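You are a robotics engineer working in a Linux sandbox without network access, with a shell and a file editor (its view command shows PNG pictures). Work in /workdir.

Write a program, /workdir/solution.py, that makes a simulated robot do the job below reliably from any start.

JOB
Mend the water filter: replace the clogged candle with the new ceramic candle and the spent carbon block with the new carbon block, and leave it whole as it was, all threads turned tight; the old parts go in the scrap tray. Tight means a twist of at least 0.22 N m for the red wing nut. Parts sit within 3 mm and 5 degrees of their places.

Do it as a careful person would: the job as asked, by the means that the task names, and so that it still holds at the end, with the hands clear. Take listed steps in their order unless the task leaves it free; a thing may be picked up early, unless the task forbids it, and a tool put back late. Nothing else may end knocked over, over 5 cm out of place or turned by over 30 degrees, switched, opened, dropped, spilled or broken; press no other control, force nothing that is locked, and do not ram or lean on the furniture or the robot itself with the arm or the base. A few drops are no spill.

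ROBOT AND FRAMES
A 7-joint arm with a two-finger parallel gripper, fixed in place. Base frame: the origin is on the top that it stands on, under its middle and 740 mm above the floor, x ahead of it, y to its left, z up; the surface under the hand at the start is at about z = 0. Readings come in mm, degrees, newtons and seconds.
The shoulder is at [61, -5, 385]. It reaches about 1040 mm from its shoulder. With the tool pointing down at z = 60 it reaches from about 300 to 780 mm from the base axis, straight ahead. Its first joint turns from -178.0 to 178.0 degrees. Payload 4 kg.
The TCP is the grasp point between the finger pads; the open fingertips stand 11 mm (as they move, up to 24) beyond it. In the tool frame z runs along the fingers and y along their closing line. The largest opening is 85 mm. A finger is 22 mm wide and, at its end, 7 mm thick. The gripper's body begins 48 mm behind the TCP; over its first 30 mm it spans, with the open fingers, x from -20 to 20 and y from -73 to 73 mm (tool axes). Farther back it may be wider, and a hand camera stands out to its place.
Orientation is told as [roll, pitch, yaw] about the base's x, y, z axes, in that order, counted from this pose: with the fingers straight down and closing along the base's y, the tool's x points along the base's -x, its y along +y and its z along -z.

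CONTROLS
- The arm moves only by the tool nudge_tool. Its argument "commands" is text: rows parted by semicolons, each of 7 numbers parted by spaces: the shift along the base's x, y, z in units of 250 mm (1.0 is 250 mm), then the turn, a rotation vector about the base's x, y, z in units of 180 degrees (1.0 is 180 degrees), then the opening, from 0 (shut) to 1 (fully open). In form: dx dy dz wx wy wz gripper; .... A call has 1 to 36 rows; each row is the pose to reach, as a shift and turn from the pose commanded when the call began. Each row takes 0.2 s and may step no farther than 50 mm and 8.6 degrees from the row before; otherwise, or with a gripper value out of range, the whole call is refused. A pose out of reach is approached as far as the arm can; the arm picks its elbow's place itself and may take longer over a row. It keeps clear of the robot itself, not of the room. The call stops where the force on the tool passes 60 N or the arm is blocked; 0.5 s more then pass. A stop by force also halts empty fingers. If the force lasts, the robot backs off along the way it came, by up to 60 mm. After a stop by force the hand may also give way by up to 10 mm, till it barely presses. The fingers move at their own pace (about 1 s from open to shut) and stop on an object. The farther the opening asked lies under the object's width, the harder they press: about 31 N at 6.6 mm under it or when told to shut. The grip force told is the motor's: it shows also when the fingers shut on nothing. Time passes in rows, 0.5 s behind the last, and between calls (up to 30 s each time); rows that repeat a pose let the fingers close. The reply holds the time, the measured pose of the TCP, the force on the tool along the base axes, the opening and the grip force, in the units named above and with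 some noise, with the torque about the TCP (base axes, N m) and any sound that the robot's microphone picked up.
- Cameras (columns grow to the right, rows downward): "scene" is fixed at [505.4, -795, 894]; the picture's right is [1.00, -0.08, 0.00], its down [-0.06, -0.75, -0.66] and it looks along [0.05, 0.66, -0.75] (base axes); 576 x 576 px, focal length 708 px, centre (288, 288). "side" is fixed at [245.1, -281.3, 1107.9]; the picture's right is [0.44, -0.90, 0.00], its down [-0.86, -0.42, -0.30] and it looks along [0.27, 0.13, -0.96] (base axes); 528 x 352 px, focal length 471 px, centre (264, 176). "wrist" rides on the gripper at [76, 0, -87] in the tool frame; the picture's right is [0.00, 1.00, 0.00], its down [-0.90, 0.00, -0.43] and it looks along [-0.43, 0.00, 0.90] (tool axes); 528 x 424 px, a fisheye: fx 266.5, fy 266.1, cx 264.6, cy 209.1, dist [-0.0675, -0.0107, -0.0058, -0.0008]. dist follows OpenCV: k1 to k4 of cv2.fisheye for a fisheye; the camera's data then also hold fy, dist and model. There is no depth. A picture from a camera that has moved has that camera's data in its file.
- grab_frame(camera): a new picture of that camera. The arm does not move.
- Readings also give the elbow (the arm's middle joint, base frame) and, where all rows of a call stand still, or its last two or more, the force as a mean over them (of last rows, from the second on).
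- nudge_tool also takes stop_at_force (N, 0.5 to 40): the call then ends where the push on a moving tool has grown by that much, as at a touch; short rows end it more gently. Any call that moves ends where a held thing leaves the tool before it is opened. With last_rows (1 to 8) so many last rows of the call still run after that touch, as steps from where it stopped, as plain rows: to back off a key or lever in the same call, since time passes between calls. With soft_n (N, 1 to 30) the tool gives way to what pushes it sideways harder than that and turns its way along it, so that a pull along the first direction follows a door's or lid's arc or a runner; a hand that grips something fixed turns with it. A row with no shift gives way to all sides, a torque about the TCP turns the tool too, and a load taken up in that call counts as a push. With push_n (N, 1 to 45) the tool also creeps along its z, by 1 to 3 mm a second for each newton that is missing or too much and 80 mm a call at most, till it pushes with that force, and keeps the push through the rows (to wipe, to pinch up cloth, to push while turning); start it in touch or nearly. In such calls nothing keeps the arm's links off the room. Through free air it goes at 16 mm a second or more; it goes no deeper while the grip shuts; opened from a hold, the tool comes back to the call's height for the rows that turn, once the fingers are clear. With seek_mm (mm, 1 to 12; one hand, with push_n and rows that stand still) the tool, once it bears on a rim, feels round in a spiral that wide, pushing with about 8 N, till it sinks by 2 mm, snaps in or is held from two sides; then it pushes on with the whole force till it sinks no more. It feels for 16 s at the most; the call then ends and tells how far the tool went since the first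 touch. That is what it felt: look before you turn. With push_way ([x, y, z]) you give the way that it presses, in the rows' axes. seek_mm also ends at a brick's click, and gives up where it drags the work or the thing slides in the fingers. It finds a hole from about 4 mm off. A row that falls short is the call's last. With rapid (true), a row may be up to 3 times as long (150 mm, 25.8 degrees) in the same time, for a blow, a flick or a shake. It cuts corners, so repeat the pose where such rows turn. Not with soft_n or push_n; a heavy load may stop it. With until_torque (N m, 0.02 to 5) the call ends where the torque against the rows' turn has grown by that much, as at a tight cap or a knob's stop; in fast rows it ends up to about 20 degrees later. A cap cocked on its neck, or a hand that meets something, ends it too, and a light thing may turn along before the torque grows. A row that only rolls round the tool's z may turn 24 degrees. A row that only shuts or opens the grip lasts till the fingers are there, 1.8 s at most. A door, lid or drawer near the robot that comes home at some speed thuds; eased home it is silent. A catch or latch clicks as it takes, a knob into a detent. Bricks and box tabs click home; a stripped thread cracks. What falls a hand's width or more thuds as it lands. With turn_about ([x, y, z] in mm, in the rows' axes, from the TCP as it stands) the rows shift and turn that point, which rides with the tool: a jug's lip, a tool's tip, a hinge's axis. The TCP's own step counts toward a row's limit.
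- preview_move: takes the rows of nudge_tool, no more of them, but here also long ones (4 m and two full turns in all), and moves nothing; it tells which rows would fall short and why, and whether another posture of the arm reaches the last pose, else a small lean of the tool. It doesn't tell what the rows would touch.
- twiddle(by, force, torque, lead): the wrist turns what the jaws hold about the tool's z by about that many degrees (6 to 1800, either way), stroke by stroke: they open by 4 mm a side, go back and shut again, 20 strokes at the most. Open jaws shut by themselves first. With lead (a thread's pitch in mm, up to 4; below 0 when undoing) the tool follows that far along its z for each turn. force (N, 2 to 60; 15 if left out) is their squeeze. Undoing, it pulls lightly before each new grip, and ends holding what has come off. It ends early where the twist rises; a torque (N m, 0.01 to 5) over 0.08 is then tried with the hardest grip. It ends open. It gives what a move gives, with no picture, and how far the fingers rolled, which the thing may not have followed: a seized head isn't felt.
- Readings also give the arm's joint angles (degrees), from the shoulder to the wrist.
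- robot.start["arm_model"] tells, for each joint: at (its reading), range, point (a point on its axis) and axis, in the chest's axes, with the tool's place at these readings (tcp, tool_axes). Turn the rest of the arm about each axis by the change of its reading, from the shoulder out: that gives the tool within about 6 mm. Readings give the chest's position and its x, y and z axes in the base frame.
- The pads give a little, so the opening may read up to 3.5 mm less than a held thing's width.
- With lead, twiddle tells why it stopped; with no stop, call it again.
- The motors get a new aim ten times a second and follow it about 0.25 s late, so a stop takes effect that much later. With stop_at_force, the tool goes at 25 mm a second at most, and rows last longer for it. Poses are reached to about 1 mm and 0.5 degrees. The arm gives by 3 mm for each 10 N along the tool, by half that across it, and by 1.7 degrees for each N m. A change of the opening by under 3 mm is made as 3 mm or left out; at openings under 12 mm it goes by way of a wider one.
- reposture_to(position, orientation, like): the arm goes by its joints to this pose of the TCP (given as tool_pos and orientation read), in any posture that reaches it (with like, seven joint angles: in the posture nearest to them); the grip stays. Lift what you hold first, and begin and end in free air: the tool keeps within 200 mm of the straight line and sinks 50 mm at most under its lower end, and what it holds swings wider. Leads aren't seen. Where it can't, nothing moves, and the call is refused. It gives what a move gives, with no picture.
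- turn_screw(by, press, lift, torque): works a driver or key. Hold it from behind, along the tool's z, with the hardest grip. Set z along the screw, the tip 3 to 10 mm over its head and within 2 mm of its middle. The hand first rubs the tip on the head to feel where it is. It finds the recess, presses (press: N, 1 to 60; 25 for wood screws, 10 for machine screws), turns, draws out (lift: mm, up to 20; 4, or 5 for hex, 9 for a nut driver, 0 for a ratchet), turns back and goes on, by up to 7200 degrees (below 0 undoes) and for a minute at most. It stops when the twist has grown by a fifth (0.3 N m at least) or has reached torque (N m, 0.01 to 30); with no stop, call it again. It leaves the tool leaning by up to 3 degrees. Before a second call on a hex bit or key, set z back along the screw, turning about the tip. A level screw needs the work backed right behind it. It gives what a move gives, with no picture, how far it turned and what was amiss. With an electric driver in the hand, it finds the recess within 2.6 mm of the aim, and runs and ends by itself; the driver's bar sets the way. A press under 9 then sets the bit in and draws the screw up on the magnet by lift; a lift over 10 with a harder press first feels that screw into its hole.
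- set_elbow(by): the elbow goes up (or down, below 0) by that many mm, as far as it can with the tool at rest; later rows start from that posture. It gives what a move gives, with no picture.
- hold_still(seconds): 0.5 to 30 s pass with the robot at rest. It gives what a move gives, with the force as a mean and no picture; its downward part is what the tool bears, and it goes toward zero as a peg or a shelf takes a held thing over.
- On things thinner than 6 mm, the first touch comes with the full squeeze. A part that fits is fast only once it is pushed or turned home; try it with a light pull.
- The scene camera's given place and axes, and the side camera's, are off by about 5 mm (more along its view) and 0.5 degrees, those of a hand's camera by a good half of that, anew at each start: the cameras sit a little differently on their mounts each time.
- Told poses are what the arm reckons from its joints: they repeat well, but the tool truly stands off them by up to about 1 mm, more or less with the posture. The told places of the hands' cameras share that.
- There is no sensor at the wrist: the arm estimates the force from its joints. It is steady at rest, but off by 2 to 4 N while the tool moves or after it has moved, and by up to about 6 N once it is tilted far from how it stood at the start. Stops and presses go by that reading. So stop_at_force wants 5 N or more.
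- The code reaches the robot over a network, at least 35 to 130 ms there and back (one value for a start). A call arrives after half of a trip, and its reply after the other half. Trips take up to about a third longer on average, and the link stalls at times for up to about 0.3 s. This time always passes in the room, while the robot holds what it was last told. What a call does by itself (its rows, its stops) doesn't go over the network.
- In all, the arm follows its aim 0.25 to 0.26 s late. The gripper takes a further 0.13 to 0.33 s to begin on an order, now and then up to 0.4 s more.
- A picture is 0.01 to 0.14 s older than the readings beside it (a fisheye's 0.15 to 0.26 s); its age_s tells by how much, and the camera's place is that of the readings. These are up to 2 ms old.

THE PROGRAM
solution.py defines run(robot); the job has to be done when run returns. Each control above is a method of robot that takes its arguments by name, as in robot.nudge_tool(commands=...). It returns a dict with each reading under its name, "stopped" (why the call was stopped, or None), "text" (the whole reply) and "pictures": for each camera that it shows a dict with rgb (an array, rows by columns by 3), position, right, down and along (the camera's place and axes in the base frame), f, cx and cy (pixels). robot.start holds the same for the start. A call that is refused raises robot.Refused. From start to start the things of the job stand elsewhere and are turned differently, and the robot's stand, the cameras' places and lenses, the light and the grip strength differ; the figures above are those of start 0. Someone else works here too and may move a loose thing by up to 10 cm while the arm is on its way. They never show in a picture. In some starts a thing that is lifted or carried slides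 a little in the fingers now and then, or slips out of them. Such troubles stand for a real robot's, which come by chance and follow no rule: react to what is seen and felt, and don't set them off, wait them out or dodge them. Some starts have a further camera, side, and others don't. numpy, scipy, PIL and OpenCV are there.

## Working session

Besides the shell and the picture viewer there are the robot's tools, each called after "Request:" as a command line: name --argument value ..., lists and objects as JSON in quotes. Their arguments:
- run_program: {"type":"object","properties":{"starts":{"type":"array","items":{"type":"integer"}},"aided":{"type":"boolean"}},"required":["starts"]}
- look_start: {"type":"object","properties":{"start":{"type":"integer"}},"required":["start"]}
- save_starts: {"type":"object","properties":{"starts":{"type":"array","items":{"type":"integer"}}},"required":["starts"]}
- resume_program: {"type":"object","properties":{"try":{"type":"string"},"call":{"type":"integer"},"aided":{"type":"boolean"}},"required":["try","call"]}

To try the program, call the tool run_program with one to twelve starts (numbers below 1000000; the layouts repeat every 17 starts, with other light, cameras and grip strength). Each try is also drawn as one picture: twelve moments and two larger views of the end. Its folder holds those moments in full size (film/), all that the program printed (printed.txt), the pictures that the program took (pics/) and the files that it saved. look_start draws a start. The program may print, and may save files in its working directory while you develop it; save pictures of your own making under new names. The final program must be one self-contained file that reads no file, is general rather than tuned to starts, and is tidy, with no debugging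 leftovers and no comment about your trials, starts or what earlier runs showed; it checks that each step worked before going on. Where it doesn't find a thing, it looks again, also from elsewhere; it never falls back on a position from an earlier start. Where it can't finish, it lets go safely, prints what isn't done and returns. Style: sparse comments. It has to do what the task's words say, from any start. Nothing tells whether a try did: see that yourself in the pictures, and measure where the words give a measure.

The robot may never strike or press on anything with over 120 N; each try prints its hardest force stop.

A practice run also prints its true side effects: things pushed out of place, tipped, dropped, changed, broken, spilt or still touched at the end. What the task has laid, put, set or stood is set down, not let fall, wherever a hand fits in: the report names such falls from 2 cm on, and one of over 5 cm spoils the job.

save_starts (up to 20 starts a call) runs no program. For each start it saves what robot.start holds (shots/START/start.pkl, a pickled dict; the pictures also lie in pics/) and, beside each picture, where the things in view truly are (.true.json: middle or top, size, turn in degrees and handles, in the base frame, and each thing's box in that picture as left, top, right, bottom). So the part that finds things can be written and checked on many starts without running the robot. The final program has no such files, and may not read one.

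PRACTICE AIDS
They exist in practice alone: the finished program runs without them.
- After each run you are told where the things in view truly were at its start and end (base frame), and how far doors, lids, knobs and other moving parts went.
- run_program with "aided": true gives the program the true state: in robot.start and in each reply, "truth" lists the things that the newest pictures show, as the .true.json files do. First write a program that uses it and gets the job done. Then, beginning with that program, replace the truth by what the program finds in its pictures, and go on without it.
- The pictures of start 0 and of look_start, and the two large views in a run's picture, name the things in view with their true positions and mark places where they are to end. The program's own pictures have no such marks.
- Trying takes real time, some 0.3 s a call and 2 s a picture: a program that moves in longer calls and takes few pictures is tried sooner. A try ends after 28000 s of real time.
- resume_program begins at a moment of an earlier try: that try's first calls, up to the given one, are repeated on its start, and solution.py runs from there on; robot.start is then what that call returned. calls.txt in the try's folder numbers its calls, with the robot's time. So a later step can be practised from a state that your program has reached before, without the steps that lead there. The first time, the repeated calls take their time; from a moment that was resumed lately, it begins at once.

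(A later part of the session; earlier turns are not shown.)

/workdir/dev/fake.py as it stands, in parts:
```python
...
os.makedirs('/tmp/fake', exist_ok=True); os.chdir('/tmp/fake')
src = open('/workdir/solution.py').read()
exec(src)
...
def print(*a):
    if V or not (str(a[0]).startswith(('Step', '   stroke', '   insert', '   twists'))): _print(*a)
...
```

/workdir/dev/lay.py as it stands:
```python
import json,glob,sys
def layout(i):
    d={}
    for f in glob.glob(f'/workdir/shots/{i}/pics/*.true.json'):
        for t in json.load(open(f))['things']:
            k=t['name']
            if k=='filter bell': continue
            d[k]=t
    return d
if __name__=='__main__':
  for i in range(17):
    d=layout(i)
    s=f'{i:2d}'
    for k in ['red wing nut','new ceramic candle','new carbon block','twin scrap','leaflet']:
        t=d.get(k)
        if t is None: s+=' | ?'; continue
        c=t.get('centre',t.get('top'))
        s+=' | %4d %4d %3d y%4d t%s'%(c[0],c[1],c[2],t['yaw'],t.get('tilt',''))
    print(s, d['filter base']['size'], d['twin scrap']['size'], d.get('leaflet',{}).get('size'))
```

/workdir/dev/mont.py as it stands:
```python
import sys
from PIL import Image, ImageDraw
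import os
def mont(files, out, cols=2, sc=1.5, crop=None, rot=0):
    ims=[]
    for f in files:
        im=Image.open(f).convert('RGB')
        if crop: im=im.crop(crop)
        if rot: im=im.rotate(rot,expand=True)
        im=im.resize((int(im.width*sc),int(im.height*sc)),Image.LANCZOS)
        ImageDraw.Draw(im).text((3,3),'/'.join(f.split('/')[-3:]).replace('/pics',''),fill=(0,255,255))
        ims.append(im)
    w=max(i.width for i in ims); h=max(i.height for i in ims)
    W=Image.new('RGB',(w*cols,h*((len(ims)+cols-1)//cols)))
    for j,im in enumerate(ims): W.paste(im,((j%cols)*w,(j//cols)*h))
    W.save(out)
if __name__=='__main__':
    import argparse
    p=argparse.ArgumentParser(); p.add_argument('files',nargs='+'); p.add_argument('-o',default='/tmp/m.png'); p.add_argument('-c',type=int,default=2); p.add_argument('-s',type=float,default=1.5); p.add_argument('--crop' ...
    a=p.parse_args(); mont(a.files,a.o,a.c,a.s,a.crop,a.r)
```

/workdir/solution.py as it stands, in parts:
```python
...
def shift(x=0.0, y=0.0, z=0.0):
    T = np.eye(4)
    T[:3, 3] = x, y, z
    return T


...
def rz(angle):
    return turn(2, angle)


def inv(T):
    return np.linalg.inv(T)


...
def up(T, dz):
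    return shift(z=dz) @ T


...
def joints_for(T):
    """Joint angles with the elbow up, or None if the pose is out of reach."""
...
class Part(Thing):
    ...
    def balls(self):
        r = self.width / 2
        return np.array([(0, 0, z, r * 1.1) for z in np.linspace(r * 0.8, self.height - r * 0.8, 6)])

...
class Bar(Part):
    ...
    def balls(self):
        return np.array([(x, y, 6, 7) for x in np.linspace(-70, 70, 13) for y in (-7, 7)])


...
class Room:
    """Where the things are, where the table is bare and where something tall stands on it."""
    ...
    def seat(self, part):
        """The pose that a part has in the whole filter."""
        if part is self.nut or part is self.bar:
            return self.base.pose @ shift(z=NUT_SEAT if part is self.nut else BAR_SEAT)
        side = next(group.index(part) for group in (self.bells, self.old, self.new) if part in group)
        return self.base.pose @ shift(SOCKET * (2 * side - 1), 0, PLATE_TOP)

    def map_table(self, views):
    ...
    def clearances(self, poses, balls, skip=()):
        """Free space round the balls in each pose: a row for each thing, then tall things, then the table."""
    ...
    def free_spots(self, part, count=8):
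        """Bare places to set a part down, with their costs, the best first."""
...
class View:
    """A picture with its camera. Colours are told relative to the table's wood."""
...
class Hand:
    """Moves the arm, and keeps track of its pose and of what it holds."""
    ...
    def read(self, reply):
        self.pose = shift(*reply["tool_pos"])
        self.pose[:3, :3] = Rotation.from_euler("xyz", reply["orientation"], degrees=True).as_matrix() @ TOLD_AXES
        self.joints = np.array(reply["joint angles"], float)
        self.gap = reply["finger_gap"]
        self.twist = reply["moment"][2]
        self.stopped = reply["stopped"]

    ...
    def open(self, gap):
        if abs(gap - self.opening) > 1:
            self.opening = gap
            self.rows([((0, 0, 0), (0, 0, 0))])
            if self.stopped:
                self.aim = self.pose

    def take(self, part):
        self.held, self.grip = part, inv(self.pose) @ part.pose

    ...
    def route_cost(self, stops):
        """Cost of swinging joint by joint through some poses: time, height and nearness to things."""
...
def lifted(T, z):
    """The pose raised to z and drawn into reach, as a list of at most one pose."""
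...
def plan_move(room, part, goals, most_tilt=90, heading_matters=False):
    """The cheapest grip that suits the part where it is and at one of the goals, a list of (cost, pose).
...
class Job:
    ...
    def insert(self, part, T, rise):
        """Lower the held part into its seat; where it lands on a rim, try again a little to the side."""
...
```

```bash
cd /workdir; tail -12 runs/016_start7/calls.log; head -22 runs/016_start10/printed.txt; sed -n 20,60p runs/016_start10/calls.log; tail -5 runs/016_start10/calls.log; ls -la --time-style=full-iso runs/016_start*/calls.log runs/016_start*/map.png; python3 dev/mont.py runs/016_start{7,10}/map.png -s 0.8 -c 2 -o /tmp/b.png
```

```text
15 repos 32.2 [278.8,-279.9,224.6] [-0.1,-0.2,172.9] [-0.4,-1.3,-0.2] [0.19,-0.03,-0.36] 85.1 0.1 j=[-52, 22, 0, 119, 0, 40, 45] 
17 repos 37.7 [279.0,-280.0,270.0] [0.2,-0.1,-97.3] [0.4,-0.3,-0.2] [0.11,0.08,-0.48] 85.1 0.0 j=[-53, 16, -1, 115, 0, 48, 135] 
19 repos 45.5 [279.2,-280.0,224.8] [-0.1,0.1,128.2] [-0.4,0.7,1.8] [0.12,-0.14,-0.24] 85.1 0.1 j=[-50, 22, 2, 119, -2, 40, 2] 
21 nudge 47.1 [279.2,-280.0,224.8] [-0.1,0.1,128.2] [-0.4,0.8,1.8] [0.12,-0.15,-0.25] 64.4 0.0 j=[-50, 22, 2, 119, -2, 40, 2] 
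22 repos 49.1 [279.0,-280.6,320.9] [0.0,0.1,128.2] [1.3,-0.4,0.2] [0.16,0.19,-0.42] 64.4 0.1 j=[-50, 12, 3, 110, -1, 58, 1] 
23 repos 51.8 [219.1,-108.0,81.1] [0.0,-45.0,179.1] [0.0,0.5,0.3] [0.0,-0.04,-0.37] 64.4 0.0 j=[-17, 57, 0, 115, 14, 52, 2] 
26 nudge 52.8 [218.6,-108.7,70.0] [0.0,-45.2,179.0] [-0.5,-0.1,0.6] [0.12,-0.22,-0.53] 64.4 0.0 j=[-17, 59, 0, 115, 14, 51, 2] 
27 nudge 55.2 [219.0,-108.3,25.6] [0.0,-45.1,179.0] [-1.3,-0.2,0.4] [0.15,-0.2,-0.61] 64.4 0.1 j=[-16, 66, 0, 112, 15, 47, 1] 
30 nudge 57.2 [219.1,-108.4,25.5] [0.0,-45.1,179.0] [-1.2,-0.2,0.8] [0.13,-0.21,-0.62] 40.9 34.2 j=[-16, 66, 0, 112, 15, 47, 1] 
31 nudge 58.8 [219.0,-108.6,81.0] [0.0,-45.0,179.0] [-0.3,-0.2,-2.0] [0.24,0.04,-0.63] 40.9 33.4 j=[-17, 57, 0, 115, 14, 52, 2] 
33 repos 61.7 [219.1,-108.2,321.5] [-0.4,-45.1,179.4] [-1.4,-0.2,-1.0] [0.18,-0.21,-0.56] 40.9 34.4 j=[-17, 25, 0, 111, 11, 88, 11] 
34 repos 65.2 [334.5,-385.4,271.9] [28.4,9.9,150.3] [0.4,0.5,0.8] [0.08,-0.07,-0.14] 40.9 33.8 j=[-35, 24, 3, 113, 44, 38, -29] 
Step: find the things
Step: measure the filter
Step: stand up the new candle
Step: stand up the new carbon block
Step: take off the wing nut
   stroke 0.825130427650651 gap 16.4 rose 0.0 [-34.  68. -49.  42.  45.  82.  73.]
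   stroke 1.825130427650651 gap 16.4 rose 0.0 [-33.  67. -43.  42.  40.  80.  74.]
   stroke 2.825130427650651 gap 16.4 rose 0.0 [-33.  68. -46.  42.  42.  81.  74.]
   stroke 3.825130427650651 gap 16.4 rose 0.0 [-33.  68. -46.  42.  42.  81.  73.]
   stroke 4.825130427650651 gap 16.4 rose 0.0 [-33.  68. -46.  42.  42.  81.  74.]
   stroke 5.825130427650651 gap 16.4 rose 0.0 [-33.  68. -46.  42.  42.  82.  73.]
   stroke 6.825130427650651 gap 16.4 rose 0.0 [-33.  68. -46.  42.  42.  82.  74.]
   stroke 7.825130427650651 gap 16.4 rose 0.0 [-33.  68. -46.  42.  42.  82.  74.]
   stroke 8.82513042765065 gap 16.4 rose 0.0 [-33.  68. -46.  41.  42.  82.  74.]
   stroke 9.82513042765065 gap 16.4 rose 0.0 [-33.  67. -46.  42.  42.  82.  74.]
   stroke 10.82513042765065 gap 16.4 rose 0.0 [-33.  67. -46.  42.  42.  82.  74.]
   stroke 11.82513042765065 gap 16.4 rose 0.1 [-33.  68. -48.  42.  44.  82.  73.]
   stroke 12.82513042765065 gap 16.4 rose 2.3 [-33.  67. -44.  41.  40.  82.  74.]
   held wing nut off [ 0.1 -0.1  0. ] tilt 0 expected 0 gap 16.4
   held wing nut off [ 0.4 -0.   0.3] tilt 0 expected 0 gap 16.4
   check wing nut moved 0.6 [501.0, -240.0, 9.0] 147.0 0 t=205 real 275
Step: take off the clamp bar
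30 nudge 68.1 [691.8,-235.5,196.4] [0.1,-0.1,-110.4] [0.1,0.7,-3.4] [-0.24,-0.06,-0.07] 16.4 34.8 j=[-33, 67, -43, 42, 40, 80, 74] 
31 nudge 68.8 [691.8,-235.5,196.4] [0.2,-0.1,-110.4] [-1.3,1.1,0.4] [-0.2,-0.02,-0.08] 16.4 34.4 j=[-33, 67, -43, 42, 40, 80, 74] 
32 nudge 70.3 [691.8,-235.5,196.4] [0.2,-0.1,-110.4] [-1.0,1.0,0.5] [-0.21,-0.04,-0.09] 52.1 0.1 j=[-33, 67, -43, 42, 40, 80, 74] 
33 nudge 73.6 [691.5,-236.4,196.2] [-0.1,0.1,69.4] [0.0,-0.1,-0.3] [-0.03,0.07,0.04] 52.5 0.1 j=[-6, 66, 49, 44, -44, 82, -72] 
34 nudge 75.6 [691.9,-235.6,195.9] [-0.1,0.1,69.4] [0.0,0.3,-0.1] [-0.2,-0.04,-0.01] 16.4 34.6 j=[-6, 66, 49, 44, -44, 82, -72] 
35 nudge 78.8 [691.8,-235.6,196.6] [0.2,-0.1,-110.5] [-0.6,2.1,0.6] [-0.19,-0.06,0.01] 16.4 35.0 j=[-33, 68, -46, 42, 42, 81, 74] 
36 nudge 79.7 [691.8,-235.6,196.6] [0.2,0.0,-110.5] [0.5,1.4,-3.5] [-0.2,-0.08,0.09] 16.4 34.9 j=[-33, 68, -46, 42, 42, 81, 74] 
37 nudge 80.4 [691.8,-235.6,196.6] [0.2,-0.1,-110.5] [-0.8,1.6,0.6] [-0.17,-0.02,0.08] 16.4 34.2 j=[-33, 68, -46, 42, 42, 81, 74] 
38 nudge 81.8 [691.8,-235.6,196.6] [0.2,-0.1,-110.5] [-0.5,1.1,0.7] [-0.14,-0.02,0.03] 52.5 0.0 j=[-33, 68, -46, 42, 42, 81, 74] 
39 nudge 85.0 [692.2,-236.2,197.3] [-0.2,0.0,69.4] [-1.1,1.1,0.7] [-0.05,-0.18,0.05] 52.5 0.1 j=[-6, 66, 47, 44, -43, 82, -73] 
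40 nudge 86.5 [691.8,-235.9,196.8] [-0.1,0.0,69.5] [-2.4,2.1,0.9] [-0.12,-0.07,0.08] 16.4 34.6 j=[-6, 66, 47, 44, -42, 82, -73] 
41 nudge 89.7 [691.8,-235.7,197.5] [0.2,0.0,-110.5] [-1.3,1.9,0.2] [-0.25,-0.1,-0.13] 16.4 35.1 j=[-33, 68, -46, 42, 43, 81, 74] 
42 nudge 90.7 [691.8,-235.7,197.5] [0.2,0.0,-110.5] [-0.1,1.1,-3.8] [-0.23,-0.16,-0.09] 16.4 35.3 j=[-33, 68, -46, 42, 42, 81, 73] 
43 nudge 91.4 [691.8,-235.7,197.5] [0.2,0.0,-110.5] [-1.5,1.5,0.2] [-0.22,-0.11,-0.09] 16.4 34.7 j=[-33, 68, -46, 42, 42, 81, 73] 
44 nudge 92.9 [691.8,-235.6,197.4] [0.2,0.0,-110.5] [-1.1,1.1,0.2] [-0.23,-0.11,-0.13] 52.1 0.1 j=[-33, 68, -46, 42, 42, 81, 73] 
45 nudge 96.1 [692.2,-235.8,197.1] [-0.1,-0.1,69.1] [-0.3,1.7,0.0] [-0.3,-0.15,-0.03] 52.5 0.0 j=[-6, 66, 48, 44, -43, 82, -73] 
46 nudge 97.7 [691.9,-236.4,197.0] [0.0,-0.1,69.5] [-1.9,1.9,0.9] [-0.11,0.16,0.07] 16.4 34.4 j=[-6, 66, 48, 44, -43, 82, -73] 
47 nudge 100.9 [691.9,-235.4,197.6] [0.1,0.2,-110.0] [-0.6,3.4,1.3] [-0.01,-0.16,-0.02] 16.4 34.8 j=[-33, 68, -46, 42, 42, 81, 74] 
48 nudge 101.8 [691.9,-235.4,197.6] [0.1,0.2,-110.0] [0.4,3.0,-1.3] [-0.01,-0.2,-0.03] 16.4 35.0 j=[-33, 68, -46, 42, 42, 81, 74] 
49 nudge 102.5 [691.9,-235.5,197.6] [0.1,0.3,-110.0] [-0.7,3.4,1.3] [-0.01,-0.17,-0.01] 16.4 34.7 j=[-33, 68, -46, 42, 42, 81, 74] 
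50 nudge 103.9 [691.9,-235.9,197.7] [0.1,0.2,-110.5] [0.5,1.5,0.1] [-0.29,0.09,0.08] 52.5 0.0 j=[-33, 68, -46, 42, 42, 81, 74] 
51 nudge 107.1 [692.1,-235.5,197.5] [0.1,-0.1,69.5] [-1.1,0.9,0.1] [-0.19,-0.06,0.03] 52.5 0.1 j=[-6, 66, 48, 44, -43, 82, -73] 
52 nudge 108.6 [692.0,-235.6,197.6] [0.2,-0.1,69.5] [-2.5,1.9,0.9] [-0.19,-0.04,0.02] 16.4 34.2 j=[-6, 66, 48, 44, -43, 83, -73] 
53 nudge 111.8 [691.6,-235.9,198.7] [0.2,-0.2,-110.6] [-1.9,2.8,-0.7] [-0.28,-0.2,-0.03] 16.4 34.6 j=[-33, 68, -46, 42, 42, 82, 73] 
54 nudge 112.8 [691.6,-235.9,198.7] [0.1,-0.2,-110.6] [-0.8,2.1,-4.8] [-0.29,-0.25,-0.01] 16.4 34.6 j=[-33, 68, -46, 42, 42, 82, 73] 
55 nudge 113.5 [691.6,-235.9,198.7] [0.2,-0.2,-110.6] [-2.3,2.4,-0.7] [-0.26,-0.21,-0.01] 16.4 34.3 j=[-33, 68, -46, 42, 42, 82, 73] 
56 nudge 115.1 [691.6,-235.9,198.7] [0.2,-0.2,-110.6] [-2.1,1.6,-0.9] [-0.24,-0.26,-0.09] 52.5 0.1 j=[-33, 68, -46, 42, 42, 82, 73] 
57 nudge 118.3 [691.8,-235.6,198.7] [-0.1,-0.1,69.4] [-0.3,-0.3,0.1] [0.03,0.11,0.16] 52.5 0.1 j=[-6, 66, 48, 44, -43, 82, -73] 
58 nudge 119.8 [691.8,-235.6,198.3] [-0.1,-0.1,69.4] [0.3,-0.1,0.1] [-0.06,0.12,0.13] 16.4 34.9 j=[-6, 66, 48, 44, -43, 82, -73] 
59 nudge 123.0 [691.6,-235.9,199.0] [0.1,-0.1,-110.5] [0.4,1.5,-1.1] [-0.16,0.16,0.11] 16.4 35.4 j=[-33, 68, -46, 42, 42, 82, 74] 
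60 nudge 124.0 [691.6,-235.9,199.0] [0.1,-0.1,-110.6] [2.0,0.8,-7.0] [-0.19,0.12,0.14] 16.4 35.0 j=[-33, 68, -46, 42, 42, 82, 74] 
61 nudge 124.7 [691.6,-235.9,199.0] [0.1,-0.1,-110.6] [-0.3,1.3,-1.1] [-0.16,0.17,0.14] 16.4 34.5 j=[-33, 68, -46, 42, 42, 82, 74] 
62 nudge 126.0 [691.6,-235.9,199.0] [0.1,-0.1,-110.6] [0.0,1.2,-0.1] [-0.26,0.07,0.06] 52.5 0.1 j=[-33, 68, -46, 42, 42, 82, 74] 
63 nudge 129.3 [692.3,-236.1,199.8] [-0.1,-0.1,69.4] [-2.0,-0.3,0.1] [-0.03,-0.27,0.0] 52.5 0.1 j=[-6, 66, 48, 44, -43, 82, -73] 
64 nudge 130.8 [691.7,-236.0,198.8] [0.0,-0.1,69.4] [-4.0,0.3,0.8] [0.09,-0.2,0.03] 16.4 34.9 j=[-6, 66, 47, 44, -43, 82, -73] 
65 nudge 134.0 [691.9,-235.4,199.7] [0.0,-0.1,-110.3] [-0.7,4.4,-0.2] [-0.29,-0.12,-0.08] 16.4 35.0 j=[-33, 68, -46, 42, 42, 82, 74] 
66 nudge 134.9 [691.9,-235.4,199.7] [0.0,-0.1,-110.3] [0.4,4.1,-2.9] [-0.29,-0.17,-0.08] 16.4 34.2 j=[-33, 68, -46, 42, 42, 82, 74] 
67 nudge 135.7 [691.9,-235.4,199.7] [0.0,0.0,-110.3] [-0.5,4.4,-0.2] [-0.25,-0.11,-0.07] 16.4 35.0 j=[-33, 68, -46, 42, 42, 82, 74] 
68 nudge 137.2 [691.7,-236.2,199.6] [0.0,0.0,-110.5] [-2.9,1.5,-0.6] [-0.2,-0.42,-0.03] 52.5 0.1 j=[-33, 68, -46, 42, 42, 82, 74] 
69 nudge 140.4 [692.0,-235.8,199.8] [-0.1,-0.3,69.5] [-0.2,0.3,0.2] [0.02,0.11,0.01] 52.5 0.1 j=[-6, 66, 48, 44, -44, 83, -73] 
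70 nudge 142.0 [691.8,-235.7,199.4] [0.0,-0.3,69.6] [-2.1,1.3,-0.2] [-0.03,-0.14,-0.01] 16.4 35.0 j=[-6, 66, 48, 44, -43, 83, -73] 
184 repos 319.9 [782.1,-566.5,138.9] [-0.2,44.9,137.9] [-2.1,0.0,-1.3] [-0.15,-0.28,0.04] 64.5 0.0 j=[-37, 77, 1, 36, 8, 23, -11] 
186 nudge 320.8 [782.2,-566.7,129.8] [-0.2,44.9,137.9] [-1.8,0.8,-3.0] [-0.25,-0.38,0.06] 64.5 0.0 j=[-37, 78, 1, 35, 8, 22, -11] 
187 nudge 323.1 [781.9,-567.3,83.7] [-0.1,44.9,137.9] [-3.1,-1.0,-2.2] [-0.03,-0.6,0.32] 64.5 0.0 j=[-37, 82, 1, 33, 8, 20, -12] 
189 nudge 325.2 [781.9,-567.3,84.6] [0.0,44.9,138.0] [-3.5,-0.2,-0.6] [-0.08,-0.52,0.26] 40.3 34.1 j=[-37, 82, 2, 33, 8, 20, -12] 
190 nudge 326.8 [781.9,-566.7,139.4] [-0.1,44.9,137.9] [-0.9,-0.1,-2.1] [-0.08,-0.25,-0.06] 40.3 33.9 j=[-37, 77, 1, 36, 7, 23, -11] 
-rw-r--r-- 1 agent agent 20898 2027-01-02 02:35:30.147086433 +0000 runs/016_start10/calls.log
-rw-r--r-- 1 agent agent  8830 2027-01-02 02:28:50.358320567 +0000 runs/016_start10/map.png
-rw-r--r-- 1 agent agent  2291 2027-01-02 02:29:38.232972085 +0000 runs/016_start7/calls.log
-rw-r--r-- 1 agent agent  8856 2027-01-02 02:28:51.014320595 +0000 runs/016_start7/map.png
```

View /tmp/b.png

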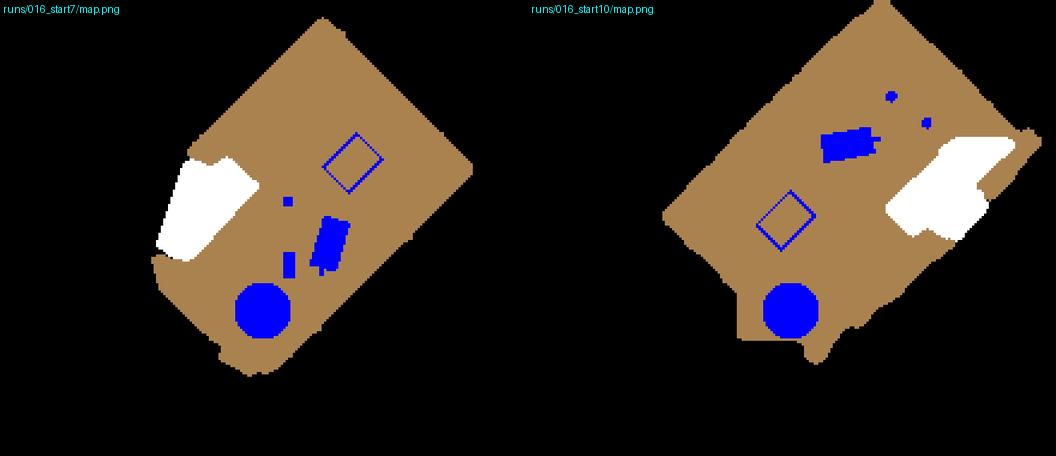

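```bash
cd /workdir; cat > dev/replay.py <<'E'
"""Load the solution's classes and a run's pictures."""
import sys, json, glob, os, pickle, time
import numpy as np
from PIL import Image
def load(build='/workdir/solution.py'):
    g = {'__name__': 'sol'}
    exec(compile(open(build).read(), build, 'exec'), g)
    return g
def picture(f):
    d = json.load(open(f.replace('.png', '.json')))
    d = {k: (np.array(v) if isinstance(v, list) else v) for k, v in d.items()}
    d['rgb'] = np.asarray(Image.open(f).convert('RGB'))
    return d
def shots(run):
    out = []
    for l in open(f'{run}/log.jsonl'):
        e = json.loads(l); f = f"{run}/pics/{e['call']:03d}_{e['cam']}.png"
        if os.path.exists(f): e['file'] = f; out.append(e)
    return out
E
cat > /tmp/dbg.py <<'E'
import sys; sys.path.insert(0,'/workdir/dev')
from replay import *
globals().update(load())
run='/workdir/runs/016_start10'
S=shots(run); print([(e['call'],e['tag']) for e in S][:8], os.listdir(run+'/pics')[:12])
room=Room(); room.base.pose=shift(692,-236)@rz(101); room.tray.pose=shift(375,21)@rz(135)
room.new[1].pose=shift(893,-419); room.new[0].pose=shift(782,-567)
room.map_table([View(picture(e['file'])) for e in S if e['tag']=='survey']+[View(picture(f)) for f in glob.glob(run+'/pics/000*.png')])
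room.nut.pose=shift(501,-240); room.bar.pose=shift(620,40)@rz(135); room.bells[0].pose=shift(359,-239); room.bells[1].pose=shift(500,-140); room.old[0].pose=shift(407,-11,4); room.old[1].pose=room.seat(room.old[1])
part=room.new[0]
T,goal=plan_move(room,part,room.free_spots(part))
print(T.round(1),goal.round(1), joints_for(T), joints_for(goal@inv(part.pose)@T), [(round(c),s[:2,3]) for c,s in room.free_spots(part)])
class R: start=dict(tool_pos=[781.9,-566.7,139.4],orientation=[-0.1,44.9,137.9],moment=[0,0,0],finger_gap=40.3,stopped=None,**{'joint angles':[-37, 77, 1, 36, 7, 23, -11]})
h=Hand(R,room); part.pose=up(part.pose,55); h.take(part)
tgt=up(goal,55)@inv(h.grip)
print(room.clearances([h.pose,tgt],h.balls(),[part]).round().T)
for z in (0,170,240,310,380):
  r=lifted(h.aim,z)+lifted(tgt,z)+[tgt]; print(z,[x[:3,3].round() for x in r],h.route_cost(r))
E
python3 /tmp/dbg.py
```

```text
[(16, 'calib'), (126, 'check clamp bar'), (176, 'held clogged candle')] ['224_wrist.json', '140_wrist.json', '016_wrist.json', '010_side.png', '005_wrist.json', '009_scene.png', '000_scene.png', '207_wrist.json', '176_wrist.png', '203_wrist.png', '143_wrist.png', '126_wrist.png']
[[ 5.00e-01 -7.00e-01  5.00e-01  7.82e+02]
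 [-5.00e-01 -7.00e-01 -5.00e-01 -5.67e+02]
 [ 7.00e-01  0.00e+00 -7.00e-01  8.40e+01]
 [ 0.00e+00  0.00e+00  0.00e+00  1.00e+00]] [[   0.9   -0.5    0.   220. ]
 [   0.5    0.9    0.  -340. ]
 [   0.     0.     1.     0. ]
 [   0.     0.     0.     1. ]] [-36.00784978  82.74415557   0.          32.74471352  18.12039336
  20.81511383 -23.39270366] [-100.27996166   57.69675385    0.          134.73688739   73.47585379
  -47.31288196   16.97275833] [(61, array([ 220., -340.])), (62, array([ 580., -300.])), (81, array([ 160., -300.])), (82, array([ 160., -380.])), (83, array([480., 200.])), (84, array([ 600., -380.])), (85, array([ 280., -300.])), (87, array([ 220., -260.]))]
[[579. 174. 461. 332. 479. 325. 316. 458. 263. 119.  63.  49.]
 [152. 395. 272. 261. 518. 109. 281. 316. 436. 634. 139.  49.]]
0 [array([ 220., -340.,  139.])] inf
170 [array([ 782., -567.,  170.]), array([ 239., -381.,  170.]), array([ 220., -340.,  139.])] inf
240 [array([ 782., -567.,  240.]), array([ 220., -340.,  240.]), array([ 220., -340.,  139.])] inf
310 [array([ 782., -567.,  310.]), array([ 220., -340.,  310.]), array([ 220., -340.,  139.])] inf
380 [array([ 766., -554.,  380.]), array([ 220., -340.,  380.]), array([ 220., -340.,  139.])] inf
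```

```bash
cd /workdir; python3 - <<'E'
p='/workdir/dev/replay.py'; s=open(p).read()
s=s[:s.index("def shots")]+'''def shots(run):
    files = sorted((f for f in glob.glob(f'{run}/pics/*.png') if not os.path.basename(f).startswith('000_')), key=lambda f: int(os.path.basename(f).split('_')[0]))
    out = [json.loads(l) for l in open(f'{run}/log.jsonl')]
    for e, f in zip(out, files):
        e['file'] = f; assert e['cam'] in f, (e['cam'], f)
    return out[:len(files)]
'''
open(p,'w').write(s)
E
ls runs/016_start7/pics | grep png | tr '\n' ' '; cat runs/016_start7/calls.txt | tail -8; python3 dev/fake.py 7 -v | sed -n 10,20p
```

```text
000_scene.png 000_side.png 000_wrist.png 004_wrist.png 006_wrist.png 009_wrist.png 010_scene.png 011_side.png 012_wrist.png 015_wrist.png 018_wrist.png 021_wrist.png 024_wrist.png 027_wrist.png 032_wrist.png 033_wrist.png 036_wrist.png 037_wrist.png 041_wrist.png 27 55.2 s nudge_tool
28 55.2 s grab_frame
29 55.3 s grab_frame
30 57.2 s nudge_tool
31 58.8 s nudge_tool
32 58.9 s grab_frame
33 61.7 s reposture_to
34 65.2 s reposture_to
      swing [ 279. -280.  270.] [-52.  17.   0. 115.  -0.  48. 135.]
      swing [ 279. -280.  225.] [-52.  22.   0. 119.   0.  40.   0.]
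Step: stand up the new candle
   new candle           -> table  grip at [ 219. -109.   26.] lean  45 j7    1 | goal [ 420. -480.    0.] lean 0 | clear 39 / 37
      swing [ 279. -280.  321.] [-52.  12.   0. 110.   0.  58.   0.]
      swing [ 219. -109.   81.] [-17.  57.   0. 115.  14.  52.   2.]
      swing [ 219. -109.  321.] [-17.  25.   0. 111.  11.  88.  11.]
      swing [ 334. -382.  270.] [-37.  24.   0. 113.  45.  39. -30.]
      swing [ 416. -476.  321.] [-58.  23.   0. 114.  79.  -9. -70.]
      swing [ 416. -476.  139.] [-58.  48.   0. 120.  17. -33.  -5.]
Step: stand up the new carbon block
```

```bash
cd /workdir; ls; wc -l src/*.py dev/*.py; cat build1.sh; cat src/a_geometry.py
```

```text
build1.sh
dev
pics
runs
shots
solution.py
src
start0
  238 src/a_geometry.py
  103 src/b_room.py
  164 src/c_hand.py
   43 src/c_view.py
   82 src/d_plan.py
  263 src/e_job.py
   16 dev/chroma.py
   19 dev/col.py
   20 dev/e1.py
   11 dev/e10.py
    5 dev/e11.py
   10 dev/e2.py
   25 dev/e3.py
   28 dev/e4.py
   26 dev/e5.py
   26 dev/e6.py
   29 dev/e7.py
   29 dev/e8.py
   15 dev/e9.py
   56 dev/fake.py
   19 dev/lay.py
   71 dev/lib0.py
   20 dev/mont.py
   19 dev/replay.py
   16 dev/smp.py
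  155 dev/truth_eyes.py
 1508 total
cd /workdir; cat src/a_geometry.py src/b_room.py src/c_view.py src/c_hand.py src/d_plan.py src/e_job.py dev/truth_eyes.py > solution.py
"""Mend the water filter: take it apart, swap candle and carbon block, and put it together again.

Lengths are in mm and angles in degrees. Poses are 4x4 matrices in the base frame. A part's frame
lies in the middle of its foot, with z along its axis.
"""
import itertools

import cv2
import numpy as np
from scipy.ndimage import map_coordinates
from scipy.spatial.transform import Rotation


class Setback(Exception):
    """A step went wrong; look again and repeat it."""


class GiveUp(Exception):
    """The job cannot be finished."""


# ---------------------------------------------------------------- poses

def shift(x=0.0, y=0.0, z=0.0):
    T = np.eye(4)
    T[:3, 3] = x, y, z
    return T


def turn(axis, angle):
    c, s = np.cos(np.radians(angle)), np.sin(np.radians(angle))
    i, j = (axis + 1) % 3, (axis + 2) % 3
    T = np.eye(4)
    T[i, i], T[i, j], T[j, i], T[j, j] = c, -s, s, c
    return T


def rx(angle):
    return turn(0, angle)


def ry(angle):
    return turn(1, angle)


def rz(angle):
    return turn(2, angle)


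def inv(T):
    return np.linalg.inv(T)


def apply(T, points):
    return np.asarray(points, float) @ T[:3, :3].T + T[:3, 3]


def norm(v):
    return np.linalg.norm(v, axis=-1)


def unit(v):
    return v / np.maximum(norm(v), 1e-9)[..., None]


def wrap(angle):
    return (angle + 180.0) % 360.0 - 180.0


def bearing(v):
    return np.degrees(np.arctan2(v[1], v[0]))


def lean(T):
    return np.degrees(np.arccos(np.clip(T[2, 2], -1, 1)))


def up(T, dz):
    return shift(z=dz) @ T


def pointing(heading, tilt=0.0):
    """Tool axes with the camera toward heading and the fingers leaning that way by tilt."""
    return rz(heading) @ ry(-tilt) @ rx(180)


# ---------------------------------------------------------------- arm

SHOULDER = np.array([60.0, 0.0, 385.0])
UPPER_ARM, FOREARM, WRIST_TO_TCP = 420.8, 314.4, 309.5
JOINT_LOW = np.array([-170, -120, -1, 12, -170, -113, -168])
JOINT_HIGH = np.array([170, 120, 1, 142, 170, 113, 168])


def joints_for(T):
    """Joint angles with the elbow up, or None if the pose is out of reach."""
    w = T[:3, 3] - T[:3, 2] * WRIST_TO_TCP - SHOULDER
    cos_elbow = (w @ w - UPPER_ARM ** 2 - FOREARM ** 2) / (2 * UPPER_ARM * FOREARM)
    if abs(cos_elbow) > 1:
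        return None
    elbow = np.degrees(np.arccos(cos_elbow))
    bend = bearing([UPPER_ARM + FOREARM * cos_elbow, FOREARM * np.sin(np.radians(elbow))])
    pan, lift = bearing(w), bearing([w[2], np.hypot(w[0], w[1])]) - bend
    M = ry(-lift - elbow) @ rz(-pan) @ T
    roll, pitch = bearing(M[:2, 2]), lean(M)
    if abs(roll) > 90:
        roll, pitch = wrap(roll + 180), -pitch
    spin = bearing((ry(-pitch) @ rz(-roll) @ M)[:2, 0])
    q = np.array([pan, lift, 0.0, elbow, -roll, pitch, wrap(180 - spin)])
    return q if np.all((q >= JOINT_LOW) & (q <= JOINT_HIGH)) else None


def tool_at(q):
    return (shift(*SHOULDER) @ rz(q[0]) @ ry(q[1]) @ rz(-q[2]) @ shift(z=UPPER_ARM) @ ry(q[3]) @ rz(-q[4])
            @ shift(z=FOREARM) @ ry(q[5]) @ rz(180 - q[6]) @ shift(z=WRIST_TO_TCP))


def azimuth(p):
    return bearing(p[:2] - SHOULDER[:2])


def fingertip(gap):
    return np.interp(gap, [26, 40, 58, 70, 85], [24, 22.5, 19.5, 17.5, 11])


def hand_balls(gap):
    """The hand as balls (x, y, z, radius) in the tool frame."""
    y, tip = gap / 2, fingertip(gap)
    side = [(x, y + 4, tip - back, 4) for x in (-7, 0, 7) for back in (4, 11, 19, 27, 35)]
    side += [(x, y + out, tip - back, 10) for x in (-8, 8) for out, back in ((10, 44), (22, 52))]
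    side += [(0, y / 2 + 40, tip / 2 - 62, 15), (0, 52, -78, 18), (0, 22, -69, 21), (-43, 10, -85, 18),
             (-43, 10, -112, 18), (62, 26, -145, 30)]
    middle = [(0, 0, -69, 21), (86, 0, -92, 21), (88, 0, -108, 18), (55, 0, -118, 15)]
    middle += [(0, 0, z, 44) for z in range(-112, -330, -30)]
    return np.array(side + [(x, -y, z, r) for x, y, z, r in side] + middle, float)


# ---------------------------------------------------------------- things

def box(x0, x1, y0, y1, z0, z1, corner=0.0):
    """A solid as middle, half sizes and the radius of its upright corners."""
    return (x0 + x1) / 2, (y0 + y1) / 2, (z0 + z1) / 2, (x1 - x0) / 2, (y1 - y0) / 2, (z1 - z0) / 2, corner


def rod(radius, z0, z1, x=0.0, y=0.0):
    return box(x - radius, x + radius, y - radius, y + radius, z0, z1, radius)


def distance_to(solids, points):
    solids = np.asarray(solids)[:, None]
    q = np.abs(points - solids[..., :3]) - solids[..., 3:6]
    a, b = q[..., 0] + solids[..., 6], q[..., 1] + solids[..., 6]
    flat = np.hypot(np.maximum(a, 0), np.maximum(b, 0)) + np.minimum(np.maximum(a, b), 0) - solids[..., 6]
    inside = np.minimum(np.maximum(flat, q[..., 2]), 0)
    return (np.hypot(np.maximum(flat, 0), np.maximum(q[..., 2], 0)) + inside).min(axis=0)


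PLATE_TOP, SOCKET, SPIGOT_TOP, ROD_TOP = 30.0, 57.0, 50.0, 187.0
BAR_SEAT, NUT_SEAT, THREAD_TOP, PITCH = 157.0, 169.0, 176.0, 1.25
TRAY_FLOOR = 4.0
ANY_WAY = tuple(range(0, 360, 15))


class Thing:
    solids = ()

    def __init__(self, name, pose=None):
        self.name, self.pose = name, pose

    def distance(self, points):
        return distance_to(self.solids, apply(inv(self.pose), points))


class Stand(Thing):
    solids = (box(-108, 108, -135, 215, 85, 132), rod(115, 0, 90), rod(52, 130, 440, x=60),
              rod(40, 130, 1200, x=-60, y=165))


class Base(Thing):
    solids = (box(-105, 105, -55, 55, 0, 39), rod(4, 30, ROD_TOP), box(92, 159, 33, 68, 30, 135),
              box(-141, -105, -6, 6, 8, 22))


class Tray(Thing):
    solids = (box(-101, -95, -76, 76, 0, 36), box(95, 101, -76, 76, 0, 36),
              box(-101, 101, -76, -70, 0, 36), box(-101, 101, 70, 76, 0, 36))


class Part(Thing):
    """A thing to be moved. It is pinched at grip_height on its axis, grip_reach beyond the TCP."""
    width = height = grip_height = grip_reach = 0.0
    headings = ANY_WAY
    keeps_heading = False

    def balls(self):
        r = self.width / 2
        return np.array([(0, 0, z, r * 1.1) for z in np.linspace(r * 0.8, self.height - r * 0.8, 6)])

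    def middle(self):
        return apply(self.pose, [0, 0, self.height / 2])

    def standing(self):
        return lean(self.pose) < 20


class Candle(Part):
    width, height, grip_height = 40.0, 110.0, 84.0
    solids = (rod(20, 0, 110),)


class Block(Part):
    width, height, grip_height = 40.7, 107.0, 86.0
    solids = (rod(20.5, 0, 107),)


class Bell(Part):
    width, height, grip_height = 58.3, 135.0, 106.0
    solids = (rod(29.5, 0, 127), rod(5, 127, 135))
    keeps_heading = True


class Bar(Part):
    width, height, grip_height, grip_reach = 26.0, 12.0, 6.0, 20.0
    solids = (box(-76, 76, -13, 13, 0, 12),)
    headings = (0, 180)
    keeps_heading = True

    def balls(self):
        return np.array([(x, y, 6, 7) for x in np.linspace(-70, 70, 13) for y in (-7, 7)])


class Nut(Part):
    width, height, grip_height, grip_reach = 15.2, 18.0, 6.0, 20.0
    solids = (rod(7.6, 0, 10), box(-20.5, 20.5, -3, 3, 4, 18))
    headings = (0, 180)

    def balls(self):
        return np.array([(0, 0, 8, 8), (-14, 0, 12, 7), (14, 0, 12, 7)], float)
```

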